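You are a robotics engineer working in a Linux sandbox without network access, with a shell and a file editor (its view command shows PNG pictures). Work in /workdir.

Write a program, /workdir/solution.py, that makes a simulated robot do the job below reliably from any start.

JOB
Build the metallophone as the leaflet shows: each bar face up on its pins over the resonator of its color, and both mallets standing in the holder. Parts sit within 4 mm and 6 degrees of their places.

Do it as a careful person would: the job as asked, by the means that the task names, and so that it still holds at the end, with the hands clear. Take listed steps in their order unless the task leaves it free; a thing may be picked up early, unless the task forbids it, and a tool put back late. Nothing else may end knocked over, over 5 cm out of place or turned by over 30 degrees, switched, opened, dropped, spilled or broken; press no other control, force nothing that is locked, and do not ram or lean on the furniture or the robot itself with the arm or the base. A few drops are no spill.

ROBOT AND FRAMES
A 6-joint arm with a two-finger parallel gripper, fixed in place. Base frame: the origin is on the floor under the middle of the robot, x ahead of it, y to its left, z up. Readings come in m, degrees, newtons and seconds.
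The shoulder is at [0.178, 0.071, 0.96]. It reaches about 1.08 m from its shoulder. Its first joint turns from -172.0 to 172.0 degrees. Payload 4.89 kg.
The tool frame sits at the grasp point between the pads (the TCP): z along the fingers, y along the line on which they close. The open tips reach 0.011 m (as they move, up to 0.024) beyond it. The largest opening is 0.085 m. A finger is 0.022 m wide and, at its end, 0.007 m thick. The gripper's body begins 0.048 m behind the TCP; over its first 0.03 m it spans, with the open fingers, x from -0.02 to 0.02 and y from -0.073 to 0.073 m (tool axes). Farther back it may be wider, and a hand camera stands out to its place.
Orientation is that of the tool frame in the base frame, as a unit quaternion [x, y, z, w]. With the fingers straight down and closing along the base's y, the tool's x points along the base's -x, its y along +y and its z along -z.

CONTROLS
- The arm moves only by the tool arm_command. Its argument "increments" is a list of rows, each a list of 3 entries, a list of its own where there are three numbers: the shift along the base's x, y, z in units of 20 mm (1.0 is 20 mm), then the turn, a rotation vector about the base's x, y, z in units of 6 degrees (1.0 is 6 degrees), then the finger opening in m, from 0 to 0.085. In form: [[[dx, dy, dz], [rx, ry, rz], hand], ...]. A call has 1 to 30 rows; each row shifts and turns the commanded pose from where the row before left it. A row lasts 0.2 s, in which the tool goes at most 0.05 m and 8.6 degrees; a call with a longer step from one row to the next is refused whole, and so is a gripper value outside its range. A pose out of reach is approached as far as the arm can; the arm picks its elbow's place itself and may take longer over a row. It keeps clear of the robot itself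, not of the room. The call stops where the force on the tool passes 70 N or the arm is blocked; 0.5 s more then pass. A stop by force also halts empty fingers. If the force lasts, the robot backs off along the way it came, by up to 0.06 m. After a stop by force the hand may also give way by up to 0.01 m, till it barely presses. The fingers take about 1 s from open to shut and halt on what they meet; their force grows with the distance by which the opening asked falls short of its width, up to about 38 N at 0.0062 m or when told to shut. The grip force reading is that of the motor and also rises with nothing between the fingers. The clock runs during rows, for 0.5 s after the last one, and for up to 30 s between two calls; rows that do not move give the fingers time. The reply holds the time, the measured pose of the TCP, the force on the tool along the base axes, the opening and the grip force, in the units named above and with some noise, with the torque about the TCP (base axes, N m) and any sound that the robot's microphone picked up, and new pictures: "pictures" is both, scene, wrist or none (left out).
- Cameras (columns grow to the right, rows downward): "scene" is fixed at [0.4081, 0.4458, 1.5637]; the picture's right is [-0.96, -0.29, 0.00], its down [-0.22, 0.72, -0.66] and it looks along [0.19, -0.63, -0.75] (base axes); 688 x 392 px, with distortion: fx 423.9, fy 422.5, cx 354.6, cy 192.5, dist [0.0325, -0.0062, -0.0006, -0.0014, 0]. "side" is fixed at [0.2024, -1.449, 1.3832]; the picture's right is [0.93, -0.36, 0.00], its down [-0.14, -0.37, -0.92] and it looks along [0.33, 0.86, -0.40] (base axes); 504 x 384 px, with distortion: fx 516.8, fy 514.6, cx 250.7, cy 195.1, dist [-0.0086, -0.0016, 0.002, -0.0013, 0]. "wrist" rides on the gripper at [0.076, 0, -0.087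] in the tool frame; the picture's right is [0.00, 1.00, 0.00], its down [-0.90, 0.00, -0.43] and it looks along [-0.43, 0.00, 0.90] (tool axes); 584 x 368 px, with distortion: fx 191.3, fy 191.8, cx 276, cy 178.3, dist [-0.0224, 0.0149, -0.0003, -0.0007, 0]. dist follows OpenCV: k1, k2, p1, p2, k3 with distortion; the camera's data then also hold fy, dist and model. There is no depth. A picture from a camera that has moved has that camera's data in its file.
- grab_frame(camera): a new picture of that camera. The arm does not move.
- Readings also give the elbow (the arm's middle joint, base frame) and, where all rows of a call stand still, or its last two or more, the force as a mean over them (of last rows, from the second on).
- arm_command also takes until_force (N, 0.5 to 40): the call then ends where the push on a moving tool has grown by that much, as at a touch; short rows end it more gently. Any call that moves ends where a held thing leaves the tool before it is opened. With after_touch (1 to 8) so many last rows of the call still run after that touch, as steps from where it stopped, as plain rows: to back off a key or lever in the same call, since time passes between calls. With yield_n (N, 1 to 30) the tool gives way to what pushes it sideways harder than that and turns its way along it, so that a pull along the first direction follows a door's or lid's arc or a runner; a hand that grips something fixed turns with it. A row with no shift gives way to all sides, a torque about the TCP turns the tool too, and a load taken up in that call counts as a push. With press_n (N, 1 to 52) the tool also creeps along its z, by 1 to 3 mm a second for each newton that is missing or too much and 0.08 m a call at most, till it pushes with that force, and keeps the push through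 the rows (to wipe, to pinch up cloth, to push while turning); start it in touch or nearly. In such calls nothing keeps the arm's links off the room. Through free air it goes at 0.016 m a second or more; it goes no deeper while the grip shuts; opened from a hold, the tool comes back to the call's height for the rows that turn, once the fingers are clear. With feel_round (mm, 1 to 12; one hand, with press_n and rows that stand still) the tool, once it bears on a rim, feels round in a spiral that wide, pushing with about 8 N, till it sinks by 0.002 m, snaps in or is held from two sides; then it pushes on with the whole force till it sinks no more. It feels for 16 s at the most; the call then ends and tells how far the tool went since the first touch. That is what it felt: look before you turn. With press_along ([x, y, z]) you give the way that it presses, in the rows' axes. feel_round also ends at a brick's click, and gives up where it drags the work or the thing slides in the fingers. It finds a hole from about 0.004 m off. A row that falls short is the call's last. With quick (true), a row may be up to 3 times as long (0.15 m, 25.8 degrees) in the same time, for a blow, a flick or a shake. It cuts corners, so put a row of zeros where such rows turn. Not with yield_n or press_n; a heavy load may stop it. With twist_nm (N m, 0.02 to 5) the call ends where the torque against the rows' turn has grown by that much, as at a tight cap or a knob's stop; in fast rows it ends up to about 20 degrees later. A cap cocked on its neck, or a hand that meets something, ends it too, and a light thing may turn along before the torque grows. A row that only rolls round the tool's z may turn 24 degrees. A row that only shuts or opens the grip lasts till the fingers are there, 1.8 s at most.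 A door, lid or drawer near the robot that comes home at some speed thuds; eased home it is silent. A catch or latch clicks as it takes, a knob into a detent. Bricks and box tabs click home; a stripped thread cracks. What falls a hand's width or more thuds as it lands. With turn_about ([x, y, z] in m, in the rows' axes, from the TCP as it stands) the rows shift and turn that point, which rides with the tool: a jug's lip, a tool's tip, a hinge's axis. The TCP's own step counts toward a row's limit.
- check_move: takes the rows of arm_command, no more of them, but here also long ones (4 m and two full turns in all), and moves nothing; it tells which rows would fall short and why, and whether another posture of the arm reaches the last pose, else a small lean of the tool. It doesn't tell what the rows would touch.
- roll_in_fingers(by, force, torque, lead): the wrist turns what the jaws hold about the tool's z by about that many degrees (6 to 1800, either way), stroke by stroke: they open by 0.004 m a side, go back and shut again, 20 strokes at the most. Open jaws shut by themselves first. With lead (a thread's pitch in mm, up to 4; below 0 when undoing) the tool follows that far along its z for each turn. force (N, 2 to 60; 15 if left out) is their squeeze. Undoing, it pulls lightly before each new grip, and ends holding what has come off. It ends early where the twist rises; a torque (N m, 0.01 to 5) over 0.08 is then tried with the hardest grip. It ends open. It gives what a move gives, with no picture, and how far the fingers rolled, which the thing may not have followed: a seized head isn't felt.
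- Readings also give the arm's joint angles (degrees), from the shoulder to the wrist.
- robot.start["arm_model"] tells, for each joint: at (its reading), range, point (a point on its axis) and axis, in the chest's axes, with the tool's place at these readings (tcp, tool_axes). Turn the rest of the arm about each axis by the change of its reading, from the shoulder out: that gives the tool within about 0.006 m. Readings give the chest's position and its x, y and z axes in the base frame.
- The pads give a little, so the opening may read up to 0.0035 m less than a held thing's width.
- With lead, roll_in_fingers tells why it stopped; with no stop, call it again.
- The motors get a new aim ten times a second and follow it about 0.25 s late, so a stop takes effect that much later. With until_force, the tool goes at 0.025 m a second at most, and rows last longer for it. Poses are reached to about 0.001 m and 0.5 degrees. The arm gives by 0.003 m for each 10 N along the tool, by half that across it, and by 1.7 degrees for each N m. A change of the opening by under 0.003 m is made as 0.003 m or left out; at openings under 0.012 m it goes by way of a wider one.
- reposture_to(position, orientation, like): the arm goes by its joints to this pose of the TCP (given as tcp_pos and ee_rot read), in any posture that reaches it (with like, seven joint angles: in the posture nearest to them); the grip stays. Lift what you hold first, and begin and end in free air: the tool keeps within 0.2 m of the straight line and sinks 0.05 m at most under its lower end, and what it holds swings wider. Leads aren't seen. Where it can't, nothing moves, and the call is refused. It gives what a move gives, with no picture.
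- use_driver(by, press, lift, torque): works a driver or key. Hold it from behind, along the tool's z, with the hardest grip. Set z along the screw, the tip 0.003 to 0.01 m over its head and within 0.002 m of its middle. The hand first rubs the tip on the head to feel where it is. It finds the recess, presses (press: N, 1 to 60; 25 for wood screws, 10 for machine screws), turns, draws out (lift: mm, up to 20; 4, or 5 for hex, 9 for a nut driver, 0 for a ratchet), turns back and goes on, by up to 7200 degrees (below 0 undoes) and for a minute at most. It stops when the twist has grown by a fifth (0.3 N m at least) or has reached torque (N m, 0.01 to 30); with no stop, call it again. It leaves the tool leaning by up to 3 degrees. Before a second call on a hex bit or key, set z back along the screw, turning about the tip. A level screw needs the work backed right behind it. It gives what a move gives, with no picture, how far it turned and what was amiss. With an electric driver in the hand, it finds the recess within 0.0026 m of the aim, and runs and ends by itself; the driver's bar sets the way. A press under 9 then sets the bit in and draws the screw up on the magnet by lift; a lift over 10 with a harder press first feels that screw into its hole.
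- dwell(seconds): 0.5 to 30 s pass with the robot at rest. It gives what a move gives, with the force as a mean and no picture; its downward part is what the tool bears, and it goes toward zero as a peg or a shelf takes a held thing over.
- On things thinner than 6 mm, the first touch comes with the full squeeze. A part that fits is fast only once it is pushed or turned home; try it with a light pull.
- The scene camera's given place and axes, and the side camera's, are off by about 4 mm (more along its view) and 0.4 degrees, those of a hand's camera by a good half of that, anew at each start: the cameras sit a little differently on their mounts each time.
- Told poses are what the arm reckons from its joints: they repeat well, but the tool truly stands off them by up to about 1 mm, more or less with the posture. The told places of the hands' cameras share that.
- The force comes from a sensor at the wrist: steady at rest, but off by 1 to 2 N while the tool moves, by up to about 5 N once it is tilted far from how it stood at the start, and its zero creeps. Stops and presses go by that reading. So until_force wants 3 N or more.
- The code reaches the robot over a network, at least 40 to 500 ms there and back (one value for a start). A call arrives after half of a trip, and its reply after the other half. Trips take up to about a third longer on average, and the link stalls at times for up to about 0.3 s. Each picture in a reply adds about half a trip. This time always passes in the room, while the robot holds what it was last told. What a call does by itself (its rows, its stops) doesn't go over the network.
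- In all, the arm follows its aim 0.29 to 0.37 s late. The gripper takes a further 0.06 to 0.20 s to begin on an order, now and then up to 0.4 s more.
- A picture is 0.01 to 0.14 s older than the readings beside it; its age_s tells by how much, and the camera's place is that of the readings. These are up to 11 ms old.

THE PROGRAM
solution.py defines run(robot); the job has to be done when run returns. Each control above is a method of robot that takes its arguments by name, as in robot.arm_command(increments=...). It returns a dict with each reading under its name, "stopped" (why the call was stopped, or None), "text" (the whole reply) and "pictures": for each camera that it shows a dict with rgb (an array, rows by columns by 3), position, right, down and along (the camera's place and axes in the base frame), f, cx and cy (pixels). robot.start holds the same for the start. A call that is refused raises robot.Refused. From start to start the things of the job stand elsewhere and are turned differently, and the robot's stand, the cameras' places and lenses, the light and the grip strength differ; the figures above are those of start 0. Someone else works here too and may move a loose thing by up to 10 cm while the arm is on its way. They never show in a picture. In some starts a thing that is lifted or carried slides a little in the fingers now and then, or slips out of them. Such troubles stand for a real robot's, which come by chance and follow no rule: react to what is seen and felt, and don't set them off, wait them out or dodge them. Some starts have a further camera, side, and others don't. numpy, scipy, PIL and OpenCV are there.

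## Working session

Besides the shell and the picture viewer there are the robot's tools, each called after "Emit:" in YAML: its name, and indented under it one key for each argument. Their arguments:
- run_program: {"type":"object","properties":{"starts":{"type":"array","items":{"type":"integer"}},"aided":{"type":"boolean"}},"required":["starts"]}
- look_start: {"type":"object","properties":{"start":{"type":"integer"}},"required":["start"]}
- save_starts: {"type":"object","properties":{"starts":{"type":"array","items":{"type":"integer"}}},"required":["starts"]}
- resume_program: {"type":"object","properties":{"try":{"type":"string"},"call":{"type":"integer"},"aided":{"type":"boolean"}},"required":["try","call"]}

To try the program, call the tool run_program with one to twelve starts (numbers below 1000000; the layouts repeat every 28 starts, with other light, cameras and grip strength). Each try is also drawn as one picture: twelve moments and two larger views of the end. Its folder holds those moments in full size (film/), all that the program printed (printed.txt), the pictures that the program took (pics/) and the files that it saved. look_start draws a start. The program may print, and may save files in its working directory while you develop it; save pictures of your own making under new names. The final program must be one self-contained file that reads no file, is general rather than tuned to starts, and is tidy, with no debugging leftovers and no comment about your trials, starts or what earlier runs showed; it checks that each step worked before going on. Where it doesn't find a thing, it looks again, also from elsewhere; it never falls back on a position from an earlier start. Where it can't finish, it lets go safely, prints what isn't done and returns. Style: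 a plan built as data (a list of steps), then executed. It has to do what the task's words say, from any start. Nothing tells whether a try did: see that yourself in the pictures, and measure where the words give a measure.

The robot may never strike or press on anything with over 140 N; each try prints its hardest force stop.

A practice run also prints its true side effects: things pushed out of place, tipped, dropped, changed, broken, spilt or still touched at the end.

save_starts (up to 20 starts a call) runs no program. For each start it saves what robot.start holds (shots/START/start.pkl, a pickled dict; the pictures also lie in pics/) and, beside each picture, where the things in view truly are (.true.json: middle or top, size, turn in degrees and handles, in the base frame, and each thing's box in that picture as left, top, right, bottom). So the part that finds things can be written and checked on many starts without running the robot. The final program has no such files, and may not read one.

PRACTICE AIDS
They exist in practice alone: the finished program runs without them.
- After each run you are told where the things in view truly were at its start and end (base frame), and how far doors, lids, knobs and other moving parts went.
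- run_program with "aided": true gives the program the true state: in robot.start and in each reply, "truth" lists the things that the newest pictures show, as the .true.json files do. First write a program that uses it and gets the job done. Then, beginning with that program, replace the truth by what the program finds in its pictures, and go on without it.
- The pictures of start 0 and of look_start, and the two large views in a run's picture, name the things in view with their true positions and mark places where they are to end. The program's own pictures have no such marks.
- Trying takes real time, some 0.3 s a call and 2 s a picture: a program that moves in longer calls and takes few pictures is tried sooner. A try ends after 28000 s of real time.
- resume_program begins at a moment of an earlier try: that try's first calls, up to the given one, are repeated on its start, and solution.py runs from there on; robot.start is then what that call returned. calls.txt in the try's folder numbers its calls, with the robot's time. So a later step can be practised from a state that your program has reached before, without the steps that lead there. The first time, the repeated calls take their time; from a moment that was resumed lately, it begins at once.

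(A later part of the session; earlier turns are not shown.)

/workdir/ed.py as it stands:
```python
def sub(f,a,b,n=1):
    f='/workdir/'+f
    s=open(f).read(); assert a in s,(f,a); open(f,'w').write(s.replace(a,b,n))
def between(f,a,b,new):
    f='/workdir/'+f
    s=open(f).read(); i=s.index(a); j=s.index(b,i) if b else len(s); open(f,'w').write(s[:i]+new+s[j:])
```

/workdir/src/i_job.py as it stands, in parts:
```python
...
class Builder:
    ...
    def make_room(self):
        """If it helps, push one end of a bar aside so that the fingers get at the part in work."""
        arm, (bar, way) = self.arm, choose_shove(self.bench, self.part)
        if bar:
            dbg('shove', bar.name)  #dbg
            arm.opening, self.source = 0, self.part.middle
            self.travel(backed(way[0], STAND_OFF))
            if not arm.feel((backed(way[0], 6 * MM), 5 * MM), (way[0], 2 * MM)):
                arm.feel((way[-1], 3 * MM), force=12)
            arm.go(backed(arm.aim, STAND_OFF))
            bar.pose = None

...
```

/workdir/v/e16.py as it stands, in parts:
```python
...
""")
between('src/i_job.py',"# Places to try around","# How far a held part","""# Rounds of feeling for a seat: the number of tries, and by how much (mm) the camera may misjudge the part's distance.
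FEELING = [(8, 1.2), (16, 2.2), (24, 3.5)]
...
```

```bash
cd /workdir && cat src/e_find.py
```

```text
# ---------------------------------------------------------------- finding things

def rate(shape, poses, views, others, blur):
    """How well the pictures' edges (to within blur) and colours bear out each of these poses, from 0 to 1."""
    if len(poses) > 3000:
        return np.concatenate([rate(shape, some, views, others, blur) for some in np.array_split(poses, 2)])
    stride = max(1, (len(shape.edges) + len(shape.flanks)) // (24 if blur > 4 * MM else 70)) | 1
    back, totals = inverse(poses), np.zeros((1 + len(shape.colours), 2, len(poses)))
    probes = apply(poses, shape.bounds[0] + np.outer((0, -0.6, 0.6), shape.bounds[1]))
    screens = [other for other in others if isinstance(other, Frame)]
    for view in views:
        eye = view.pose[:3, 3]
        seen = in_sight(view, None, probes.reshape(-1, 3), screens).reshape(-1, 3).mean(1, keepdims=True)
        some = np.flatnonzero(seen)
        scale = view.focal[0] / np.linalg.norm(probes[some, :1] - eye, axis=2)
        eyes = apply(back[some], [eye])[:, 0]
        edges = shape.outline(eyes, stride)
        pixels = view.project(apply(poses[some], edges.places))
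        along = view.project(apply(poses[some], edges.places + 1e-4 * edges.tangents)) - pixels
        gaps = view.gaps(pixels, along) / np.maximum(blur * scale, 1.3)
        cues = [(1 / (1 + gaps ** 2), edges.weights * view.shows(pixels))]
        for colour, (spots, face, unseen) in shape.colours.items():
            pixels = view.project(apply(poses[some], spots))
            cues.append((np.where((eyes @ face < 0)[:, None], unseen, view.likeness[colour][view.cells(pixels)]), view.shows(pixels)))
        for total, (values, weights) in zip(totals, cues):
            weights = weights * scale * seen[some]
            total[:, some] += np.mean(weights * values, 1), weights.mean(1)
    shares = totals[:, 0] / (totals[:, 1] + 150)
    return shares[0] * (0.2 + 0.8 * shares[1:].min(0))


def lowest(shape, poses):
    return np.min(poses[..., 2, :3] @ shape.skin.T, -1) + poses[..., 2, 3]


def edge_rays(view):
    """The rays to the ends of the straight edges that this view shows."""
    return view.segments[view.shows(view.project(apply(view.pose, view.segments.mean(1))))] @ view.pose[:3, :3].T


def long_edges(shape, stance):
    """Points on the edges that run along the shape's length."""
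    places, tangents = np.hsplit(np.r_[shape.edges[:, :6], shape.flanks[:, :6]], 2)
    return places[np.abs(tangents @ stance[0]) > 0.999]


def along_edges(shape, stance, views, levels, random, count):
    """Poses, with the underside between these levels, that lay a long edge onto a straight edge of a picture."""
    segments = [edge_rays(view) for view in views]
    rays = np.concatenate(segments)
    eyes = np.concatenate([np.tile(view.pose[:3, 3], (len(some), 1)) for view, some in zip(views, segments)])
    places = random.choice(long_edges(shape, stance), 6 * count) @ stance.T
    heights = random.uniform(*levels, len(places)) + places[:, 2] - lowest(shape, pose(rotation=stance))
    pick = random.integers(len(rays), size=len(places))
    rays, eyes = rays[pick], eyes[pick, None]
    ends = eyes + rays * (heights[:, None, None] - eyes[..., 2:]) / np.minimum(rays[..., 2:], -0.1)
    run = (ends[:, 1] - ends[:, 0]) * random.choice((-1, 1), (len(ends), 1))
    length = np.linalg.norm(run, axis=1) / shape.bounds[1].max()
    keep = (length < 2.1) & (length > random.uniform(0.1, 0.8, len(run))) & (rays[..., 2].max(1) < -0.1)
    yaw = axes_from(Z, run[keep])
    return pose(ends[keep].mean(1) - (yaw @ places[keep, :, None])[..., 0], yaw @ stance)[:count]


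def raised_lines(views, region, level, others, random):
    """The ends of straight edges above this level that several views show, and that belong to no known thing."""
    low, high = np.transpose(region)
    eyes, rays, lines = [view.pose[:3, 3] for view in views], [unit(edge_rays(view)) for view in views], []
    for a, b in random.permutation(list(permutations(range(len(views)), 2)))[:24]:
        normals, run = np.cross(rays[b][:, 0], rays[b][:, 1]), rays[b][:, 1] - rays[b][:, 0]
        depths = np.swapaxes((eyes[b] - eyes[a]) @ normals.T / (rays[a] @ normals.T + 1e-12), 1, 2)
        ends = eyes[a] + np.clip(depths, 0, 2)[..., None] * rays[a][:, None]
        shares = np.sort(np.sum((unit(ends - eyes[b]) - rays[b][:, :1]) * (run / np.sum(run ** 2, 1)[:, None])[:, None], 3))
        shared = np.diff(np.clip(shares, 0, 1))[..., 0] > 0.4 * np.maximum(np.diff(shares)[..., 0], 1)
        lines.append(ends[shared & np.all((ends > low) & (ends < high), (2, 3)) & (ends[..., 2].max(2) > level + 12 * MM)])
    lines = np.concatenate(lines + [np.zeros((0, 2, 3))])
    points = np.linspace(lines[:, 0], lines[:, 1], 7, axis=1)
    unknown = np.all([other.distance(points, 4 * MM) > 2.5 * MM for other in others], 0)
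    hits, seen = np.zeros((2, len(lines)))
    for view in views:
        pixels = view.project(points)
        gaps, shown = view.gaps(pixels, pixels[:, -1:] - pixels[:, :1]), view.shows(pixels)
        hits, seen = hits + np.mean(shown * unknown / (1 + (gaps / 1.3) ** 2), 1), seen + shown.mean(1)
    lengths = np.minimum(np.linalg.norm(lines[:, 1] - lines[:, 0], axis=1), 0.08)
    return lines[np.argsort(-hits / (seen + 1.5) * lengths ** 0.3)[:150]]


def along_lines(shape, stance, lines, random):
    """Poses that lay a long edge onto one of these lines in space, most of them not rolled far out of the stance."""
    lines = np.repeat(lines, 50, 0)
    run = unit(lines[:, 1] - lines[:, 0]) * random.choice((-1, 1), (len(lines), 1))
    rotations = axes_from(np.cross(run, np.cross(Z, run)), run) @ turn(X, 12 * random.standard_t(2, len(lines))) @ stance
    places = random.choice(long_edges(shape, stance), len(lines))
    return pose(lines.mean(1) - (rotations @ places[..., None])[..., 0], rotations)


def tube_guesses(shape, views, region, levels, others, random, upright):
    """Poses of a tube that stands or, unless upright, lies or leans, where the pictures show most of its colour."""
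    grid = np.array(list(product(*(np.arange(low, high, 5 * MM) for low, high in region[:2]), [0])))
    groups, kept = [pose(grid)], []
    if not upright:
        props = np.concatenate([apply(other.pose, other.shape.surface(random, 6000)) for other in others])
        props = random.permutation(props[(props[:, 2] > levels[0] + 15 * MM) & (props[:, 2] < levels[0] + 80 * MM)])
        leaning = turn(Z, random.uniform(0, 360, 40000)) @ turn(X, random.uniform(25, 100, 40000))
        lying = along_edges(shape, turn(Y, 90), views, levels, random, 12000)
        groups += [pose(grid[::2], turn(X, 180)), pose(np.resize(props, (40000, 3)) + random.normal(0, 8 * MM, (40000, 3)), leaning),
                   lying @ pose(np.outer(random.normal(0, 12 * MM, len(lying)), Y))]
    (colour, (spots, *_)), = shape.colours.items()
    for poses in groups:
        poses = shifted(poses, np.outer(random.uniform(*levels, len(poses)) - lowest(shape, poses), Z))
        poses = poses[possible(shape, poses, region, others)]
        pixels = [view.project(apply(poses, spots[::5])) for view in views]
        shares = [np.sum(view.likeness[colour][view.cells(at)] * view.shows(at), 1) for view, at in zip(views, pixels)]
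        seen = [np.sum(view.shows(at), 1) for view, at in zip(views, pixels)]
        kept.append(poses[np.argsort(-np.sum(shares, 0) / (np.sum(seen, 0) + 2))[:8000 if colour == 'white' else 1500]])
    return np.concatenate(kept)


def possible(shape, poses, region, others, closely=False):
    """Which poses lie in the region and cut into none of the other things."""
    low, high = np.transpose(region)
    points = apply(poses, shape.core if closely else shape.core[::len(shape.core) // 6])
    good = np.all((points.mean(1) > low) & (points.mean(1) < high), 1) & (points[..., 2].min(1) > low[2])
    for other in others:
        depth = other.distance(points[good], 4 * MM)
        good[good] = np.mean(depth < -1 * MM, 1) < (0.08 if closely else 0.3)
    return good


def best_apart(shape, poses, apart, count):
    """The first of these poses, leaving out those that nearly repeat an earlier one."""
    middle, half = shape.bounds
    marks = apply(poses, middle + np.outer((-1, 1), half * (half == half.max())))
    kept = []
    for k in range(len(poses)):
        if len(kept) < count and not np.any(np.linalg.norm(marks[kept] - marks[k], axis=2).max(1) < apart):
            kept.append(k)
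    return poses[kept]


def support(body, views, others):
    """How well the pictures' edges confirm the body where it is, from 0 to 1."""
    share, count = agreement(body, views, others)
    return share * count / (count + 15)


def quality(body, views, others):
    """The same, counting its colours and its letter too, and less for a part that would hang in the air."""
    shares = []
    for colour, (spots, face, _) in body.shape.colours.items():
        points = apply(body.pose, spots)
        values = [view.likeness[colour][view.cells(view.project(points[in_sight(view, body, points, others)]))]
                  for view in views if (view.pose[:3, 3] - points[0]) @ body.pose[:3, :3] @ face >= 0]
        shares += [np.mean(np.concatenate(values + [[0.3]]))] if 3 * len(values) >= len(views) else []
    skin = apply(body.pose, body.shape.skin)
    afloat = isinstance(body, Part) and all(skin[:, 2].min() > other.pose[2, 3] + 12 * MM if isinstance(other, Mat)
                                            else other.distance(skin).min() > 8 * MM for other in others)
    score = support(body, views, others) * min(0.45 + 0.75 * min(shares, default=0.3), 1) * (0.75 if afloat else 1)
    if body.letter:
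        matches, sizes = zip(*[letter_in(view, body.letter, body.pose) for view in views])
        score *= 1.25 if np.max(matches) > 0.65 else 0.7 if max(sizes) > 14 else 0.9
    return score


def letter_in(view, letter, face):
    """How well the view shows this letter on a bar's face at this pose, upright and upside down, and its size in pixels."""
    glyph = np.zeros((90, 90), np.uint8)
    cv2.putText(glyph, letter, (10, 75), cv2.FONT_HERSHEY_SIMPLEX, 2.5, 255, 10)
    left, top, width, height = cv2.boundingRect(glyph)
    glyph = np.pad(cv2.resize(glyph[top:top + height, left:left + width], (27, 31)), ((5, 5), (7, 7)))
    glyph = cv2.GaussianBlur(np.float32(glyph), (0, 0), 1.5).ravel()
    pixels = view.project(apply(face, MM * np.array(list(product(*[np.linspace(10, -10, 41)] * 2, [0])))))
    area = np.linalg.det(pixels[[40, -41]] - pixels[0]) * view.shows(pixels).all()
    patch = sample(view.rgb, pixels).mean(1)
    matches = np.abs(unit(np.array([glyph, glyph[::-1]]) - glyph.mean()) @ unit(patch - patch.mean()))
    return matches * (area > 50), np.sqrt(max(area, 0))


def read_letter(bar, views):
    """Turn the bar's pose over, and end for end, to suit what the views show of its letter."""
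    doubt = 0
    for view, (side, face) in product(views, ((-1, bar.pose), (1, bar.pose @ Bar.OVER))):
        matches, size = letter_in(view, bar.letter, face)
        doubt += side * (int(matches.max() > 0.6) - int(matches.max() < 0.45 and size > 24))
    if doubt > 0:
        bar.pose = bar.pose @ Bar.OVER
    if sum(letter_in(view, bar.letter, bar.pose)[0] ** 4 @ (1, -1) for view in views) < 0:
        bar.pose = bar.pose @ pose(rotation=turn(Z, 180))


def levelled(body, stances=None):
    """The body's pose laid exactly into the stance that it is nearest to; None if it is near none."""
    now, ups = body.pose[2, :3], np.array(stances or body.stances)[:, 2]
    if body.rolls:
        ups = np.c_[np.outer(np.hypot(ups[:, 0], ups[:, 1]), unit(now[:2])), ups[:, 2]]
    up = ups[np.argmax(ups @ now)]
    rotation = body.pose[:3, :3] @ turn(unit(np.cross(up, now)), angle(up, now))
    return pose(body.middle - rotation @ body.shape.bounds[0], rotation) if angle(up, now) < 20 else None


def lies_flat(body):
    return levelled(body) is not None and angle(body.pose[2, :3], levelled(body)[2, :3]) < 0.5


def fit_level(body, views, others, reaches, rise):
    """Fit a body that stays level, and whose height may be off by rise (mm)."""
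    body.pose = levelled(body)
    fit({body: spreads((5, 5, rise), (0.02, 0.02, 8))}, views, others, reaches, pivots={body: body.room_axes})


def search(body, poses, views, region, others, random, lead=None):
    """Refine these guesses of the body's pose and move it to the best of them and the lead; gives its quality there."""
    shape, (middle, half) = body.shape, body.shape.bounds
    levers = np.sqrt(half @ half - half ** 2)
    for blur, count in ((7 * MM, 60), (5 * MM, 30), (3.5 * MM, 16), (2.5 * MM, 8), (1.5 * MM, 4)):
        poses = poses[possible(shape, poses, region, others)]
        poses = poses[np.argsort(-rate(shape, poses, views, others, blur))[:800]]
        best = best_apart(shape, poses[possible(shape, poses, region, others, True)], 2.5 * blur, count)
        poses = np.repeat(best, 2400 // count, 0)
        steps = random.normal(0, 0.7 * blur, (len(poses), 6)) * (random.random((len(poses), 6)) < 0.5)
        steps[::3, 3:] = random.normal(0, 5 * blur, steps[::3, 3:].shape)  # some leap into quite another attitude
        turns = turn(unit(steps[:, 3:] / levers), np.degrees(np.linalg.norm(steps[:, 3:] / levers, axis=1)))
        poses = np.r_[best, poses @ pose(middle + steps[:, :3] * np.where(half > 3 * levers, 3, 1) - turns @ middle, turns)]
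    results = [(0.0, body.pose)]
    for view in views:
        view.leave_out([])
    starts = [*best, *[lead] * (lead is not None)]
    for _ in range(2):  # the second round tries the best pose's look-alikes
        for body.pose in starts:
            fit({body: spreads(5, 8)}, views, others, (4, 2.5, 2))
            trials = [(quality(body, views, others), body.pose)]
            if levelled(body) is not None:
                fit_level(body, views, others, (3, 2), 5)
                trials.append((1.1 * quality(body, views, others), body.pose))
            results += [trial for trial in trials if possible(shape, trial[1][None], region, others, True)[0]]
        score, body.pose = max(results, key=lambda result: result[0])
        starts = body.pose @ pose(body.repeats) if score else []
    return score
```

```bash
cd /workdir && python3 - <<'E'
from ed import sub
sub('src/i_job.py', '"""If it helps, push one end of a bar aside so that the fingers get at the part in work."""', '"""If it helps, push a bar aside so that the fingers get at the part in work."""')
E
./build.sh final && (python3 -m pyflakes solution.py 2>&1 | head); awk 'length>125 {print FILENAME": "FNR": "length}' solution.py | wc -l; awk 'length>130 {print FNR": "length": "$0}' solution.py; grep -n -i -E "dbg|debug|print\(|open\(|start ?[0-9]|run [0-9]|trial " solution.py
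python3 - <<'E'
import ast,re,collections
src=open('/workdir/solution.py').read(); t=ast.parse(src)
names=collections.Counter(re.findall(r'[A-Za-z_]\w*',src))
for n in ast.walk(t):
    if isinstance(n,(ast.FunctionDef,ast.ClassDef)) and names[n.name]<2: print('unused def',n.name)
    if isinstance(n,ast.Name) and isinstance(n.ctx,ast.Store) and names[n.id]<2: print('unused name',n.id,n.lineno)
    if isinstance(n,ast.alias) and names[n.asname or n.name]<2: print('unused import',n.name)
    if isinstance(n,ast.Attribute) and isinstance(n.ctx,ast.Store) and names[n.attr]<2: print('unused attr',n.attr)
    if isinstance(n,ast.FunctionDef):
        used={m.id for m in ast.walk(n) if isinstance(m,ast.Name) and isinstance(m.ctx,ast.Load)}
        for m in ast.walk(n):
            if isinstance(m,ast.Name) and isinstance(m.ctx,ast.Store) and m.id not in used and m.id!='_': print('unused local',n.name,m.id)
        for a in n.args.args:
            if a.arg not in used and a.arg!='self': print('unused arg',n.name,a.arg)
E
```

```text
1886 solution.py
python3.13: No module named pyflakes
16
100: 131:         self.flanks = np.r_[self.flanks, [[*np.multiply(middle, MM), *axis, side * radius * MM, tone, weight] for side in (-1, 1)]]
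840: 134:             cues.append((np.where((eyes @ face < 0)[:, None], unseen, view.likeness[colour][view.cells(pixels)]), view.shows(pixels)))
921: 133:         groups += [pose(grid[::2], turn(X, 180)), pose(np.resize(props, (40000, 3)) + random.normal(0, 8 * MM, (40000, 3)), leaning),
1102: 131:             stopped = self._send([[(a / 0.02).tolist(), (b / 6).tolist(), self.opening] for a, b in zip(shifts, turns)], **options)
1220: 131:                 region, levels = self.region(self.frame.pose[:3, 3], (0.36, 0.56)), self.level + np.array([-MAT_THICKNESS, 1]) * MM
1476: 135:                [grip((end * (half[0] + 11.4), 11 * sin(lean), 11 * sin(abs(lean)) - 2.5), turn(X, lean) @ turn(Z, yaw) @ DOWN, 0, 0, 1)
1496: 132:                         best = min(best, (cost + np.linalg.norm(motions[-1, :3, 3]) / 0.05, bar, way), key=lambda option: option[0])
1050:            results += [trial for trial in trials if possible(shape, trial[1][None], region, others, True)[0]]
1884:            print(f'Could not {name}: {problem}. Not done: {", ".join(name for name, _ in plan[number:])}.')
1886:    print('The metallophone is built.')
unused arg way_out bench
```

```bash
cd /workdir && awk 'length>120 {print FNR": "length": "$0}' solution.py
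```

```text
100: 131:         self.flanks = np.r_[self.flanks, [[*np.multiply(middle, MM), *axis, side * radius * MM, tone, weight] for side in (-1, 1)]]
373: 129:     return Posture(wrist, across, out, forearm, np.linalg.norm(forearm - SHOULDER, axis=-1), roll, np.abs(angle(z, across) - 90))
380: 130:     return np.where(able, (np.maximum(arm.span - 0.755, 0) / 0.035) ** 2 + 0.5 * (arm.roll / 170) ** 4 + (tilt / 45) ** 2, np.inf)
478: 128:         grips += [grip((0, 0, z), tilted(side * tilt), 25.6, 4, 24, AWKWARD + 1, 1)  # below its collar, for one that has fallen
507: 123:         grips += [grip((x, side * y, z), turn(X, -side * tilt) @ turn(Z, yaw) @ DOWN, 3.8, 0, 2, AWKWARD + (z - 19) / 4, 1)
508: 123:                   for x in self.PINS[3:5] for side in (-1, 1) for yaw in (-90, 90)  # by a pin, if hemmed in or on its side
537: 130:             return grip((x, 0, 11 * sin(abs(tilt)) - depth), tilted(tilt), 26, 0, 2, cost + abs(BAR_THICKNESS - depth) / 3, stops)
539: 125:         grips = [across(x, tilt, depth, abs(x) / 12, 0) for x in (0, -12, 12) for tilt in (0, -12, 12) for depth in (8, 5.5)]
540: 125:         grips += [across(share * (half - 22), tilt, 7, AWKWARD + abs(share), 1)  # for a bar that slopes or is partly covered
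575: 121:                  for z in (70, 90, 110) for tilt in range(50, 91, 5) for depth, cost in ((9, 0), (6, 0.7), (4, AWKWARD))]
576: 124:         grips += [across(z, side * tilt, depth, AWKWARD + abs(z - 120) / 60 + (9 - depth) / 4, 1)  # for one that has fallen
577: 121:                   for z in (20, 55, 90, 125, 160) for side in (-1, 1) for tilt in range(30, 151, 20) for depth in (9, 4)]
647: 128:         return np.clip(pixels[..., 1] + 0.5, 0, height - 1).astype(int), np.clip(pixels[..., 0] + 0.5, 0, width - 1).astype(int)
676: 123:         return np.array([cv2.distanceTransform(np.uint8(~edges | (np.cos(doubled - k * np.pi / 4) < 0.75)), cv2.DIST_L2, 3)
748: 121:     offset = steps[1:-1][pick[1]] + 0.25 * np.clip((after - before) / np.maximum(2 * here - before - after, 1e-6), -1, 1)
750: 121:     return Match(edges.places, normals, pixels + offset[:, None] * normals, edges.weights * np.minimum(spread, 1), found)
840: 134:             cues.append((np.where((eyes @ face < 0)[:, None], unseen, view.likeness[colour][view.cells(pixels)]), view.shows(pixels)))
888: 124:         shares = np.sort(np.sum((unit(ends - eyes[b]) - rays[b][:, :1]) * (run / np.sum(run ** 2, 1)[:, None])[:, None], 3))
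890: 123:         lines.append(ends[shared & np.all((ends > low) & (ends < high), (2, 3)) & (ends[..., 2].max(2) > level + 12 * MM)])
907: 121:     rotations = axes_from(np.cross(run, np.cross(Z, run)), run) @ turn(X, 12 * random.standard_t(2, len(lines))) @ stance
921: 133:         groups += [pose(grid[::2], turn(X, 180)), pose(np.resize(props, (40000, 3)) + random.normal(0, 8 * MM, (40000, 3)), leaning),
981: 124:     """How well the view shows this letter on a bar's face at this pose, upright and upside down, and its size in pixels."""
1038: 124:         poses = np.r_[best, poses @ pose(middle + steps[:, :3] * np.where(half > 3 * levers, 3, 1) - turns @ middle, turns)]
1102: 131:             stopped = self._send([[(a / 0.02).tolist(), (b / 6).tolist(), self.opening] for a, b in zip(shifts, turns)], **options)
1146: 122: USUAL, TOPPLED, RAISED = range(3)  # scopes of a search: for a part that lies as usual, in any way, or on top of something
1185: 121:             return np.concatenate([tube_guesses(shape, views, region, levels + rise * MM, others, random, scope == USUAL)
1188: 129:         found = [along_edges(shape, stance, views, levels, random, 16000 if k < 2 else 4000) for k, stance in enumerate(stances)]
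1209: 123:         for bar, scope in ((SURE, USUAL), (SURE, TOPPLED), (SURE, RAISED), ((SURE + least) / 2, TOPPLED), (least, RAISED)):
1214: 121:         """Search for the frame, the leaflet and the mat, three times each for the best; gives whether all were found."""
1220: 131:                 region, levels = self.region(self.frame.pose[:3, 3], (0.36, 0.56)), self.level + np.array([-MAT_THICKNESS, 1]) * MM
1374: 121:     """For each variant of a grip, the cost of leaving the part at this pose or these, and how far above it is let go."""
1389: 121:         places = apply(bench.frame.pose, list(product(np.arange(-0.2, -0.07, 0.015), np.arange(-0.16, 0.17, 0.04), [0])))
1423: 122:     takes = sorted([take for take in takes if np.isfinite(take[1]).any()], key=lambda take: take[1].min() + take[0].stops)
1459: 121:         takes = [(hold, access(bench, part, part.pose, hold, spare)) for hold in usable_grips(part) if hold.cost < limit]
1476: 135:                [grip((end * (half[0] + 11.4), 11 * sin(lean), 11 * sin(abs(lean)) - 2.5), turn(X, lean) @ turn(Z, yaw) @ DOWN, 0, 0, 1)
1494: 123:                         cost = costs.min() + min(access(bench, part, part.pose, hold).min() for hold in usable_grips(part))
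1496: 132:                         best = min(best, (cost + np.linalg.norm(motions[-1, :3, 3]) / 0.05, bar, way), key=lambda option: option[0])
1503: 122:     options = shifted(tool, np.linspace(0, max(rise, 0), 8)[:, None, None] * Z + np.outer(np.arange(25) * 4 * MM, inward))
1509: 122:     """Tool poses that draw the hand and the points that it holds from under what overhangs them; none if nothing does."""
1513: 127:     for length, lift, heading in [(0, 0, 0), *product((0.015, 0.03, 0.06, 0.1, 0.15), (0.01, 0.003, 0.02), range(0, 360, 30))]:
1525: 121:     """Poses to pass from start to end: out and up, across at the lowest height that is clear of everything, and down."""
1609: 123:             self.arm.go(viewpoint(bench, np.multiply(point, MM), yaw + bench.random.uniform(-10, 10), tilt, distance * MM))
1698: 128:         return self.hold is not None and max(self.hold.width - 4.5 * MM, 0.8 * MM) < self.arm.width < self.hold.width + 3.5 * MM
1710: 121:         if not isinstance(part, Mallet):  # its plain handle lies in line with the camera, so only touch tells of a slide
1765: 123:             met = gap + random.uniform(0.4, 1, (len(errors), 1)) * (place - gap) * (X + Y)  # the push bends the hand aside
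1769: 121:             start = gap[2] + 2 * MM if np.linalg.norm((place - gap)[:2]) < 1.5 * MM else max(gap[2], part.entry) + 3 * MM
1776: 130:             self.arm.feel((shifted(self.bench.seat_of(self.part), (self.part.entry + HOVER) * Z) @ inverse(self.in_hand), 5 * MM))
1801: 122:         """Put the held part into its seat and look whether it sits there, or put it down where it can be taken better."""
```

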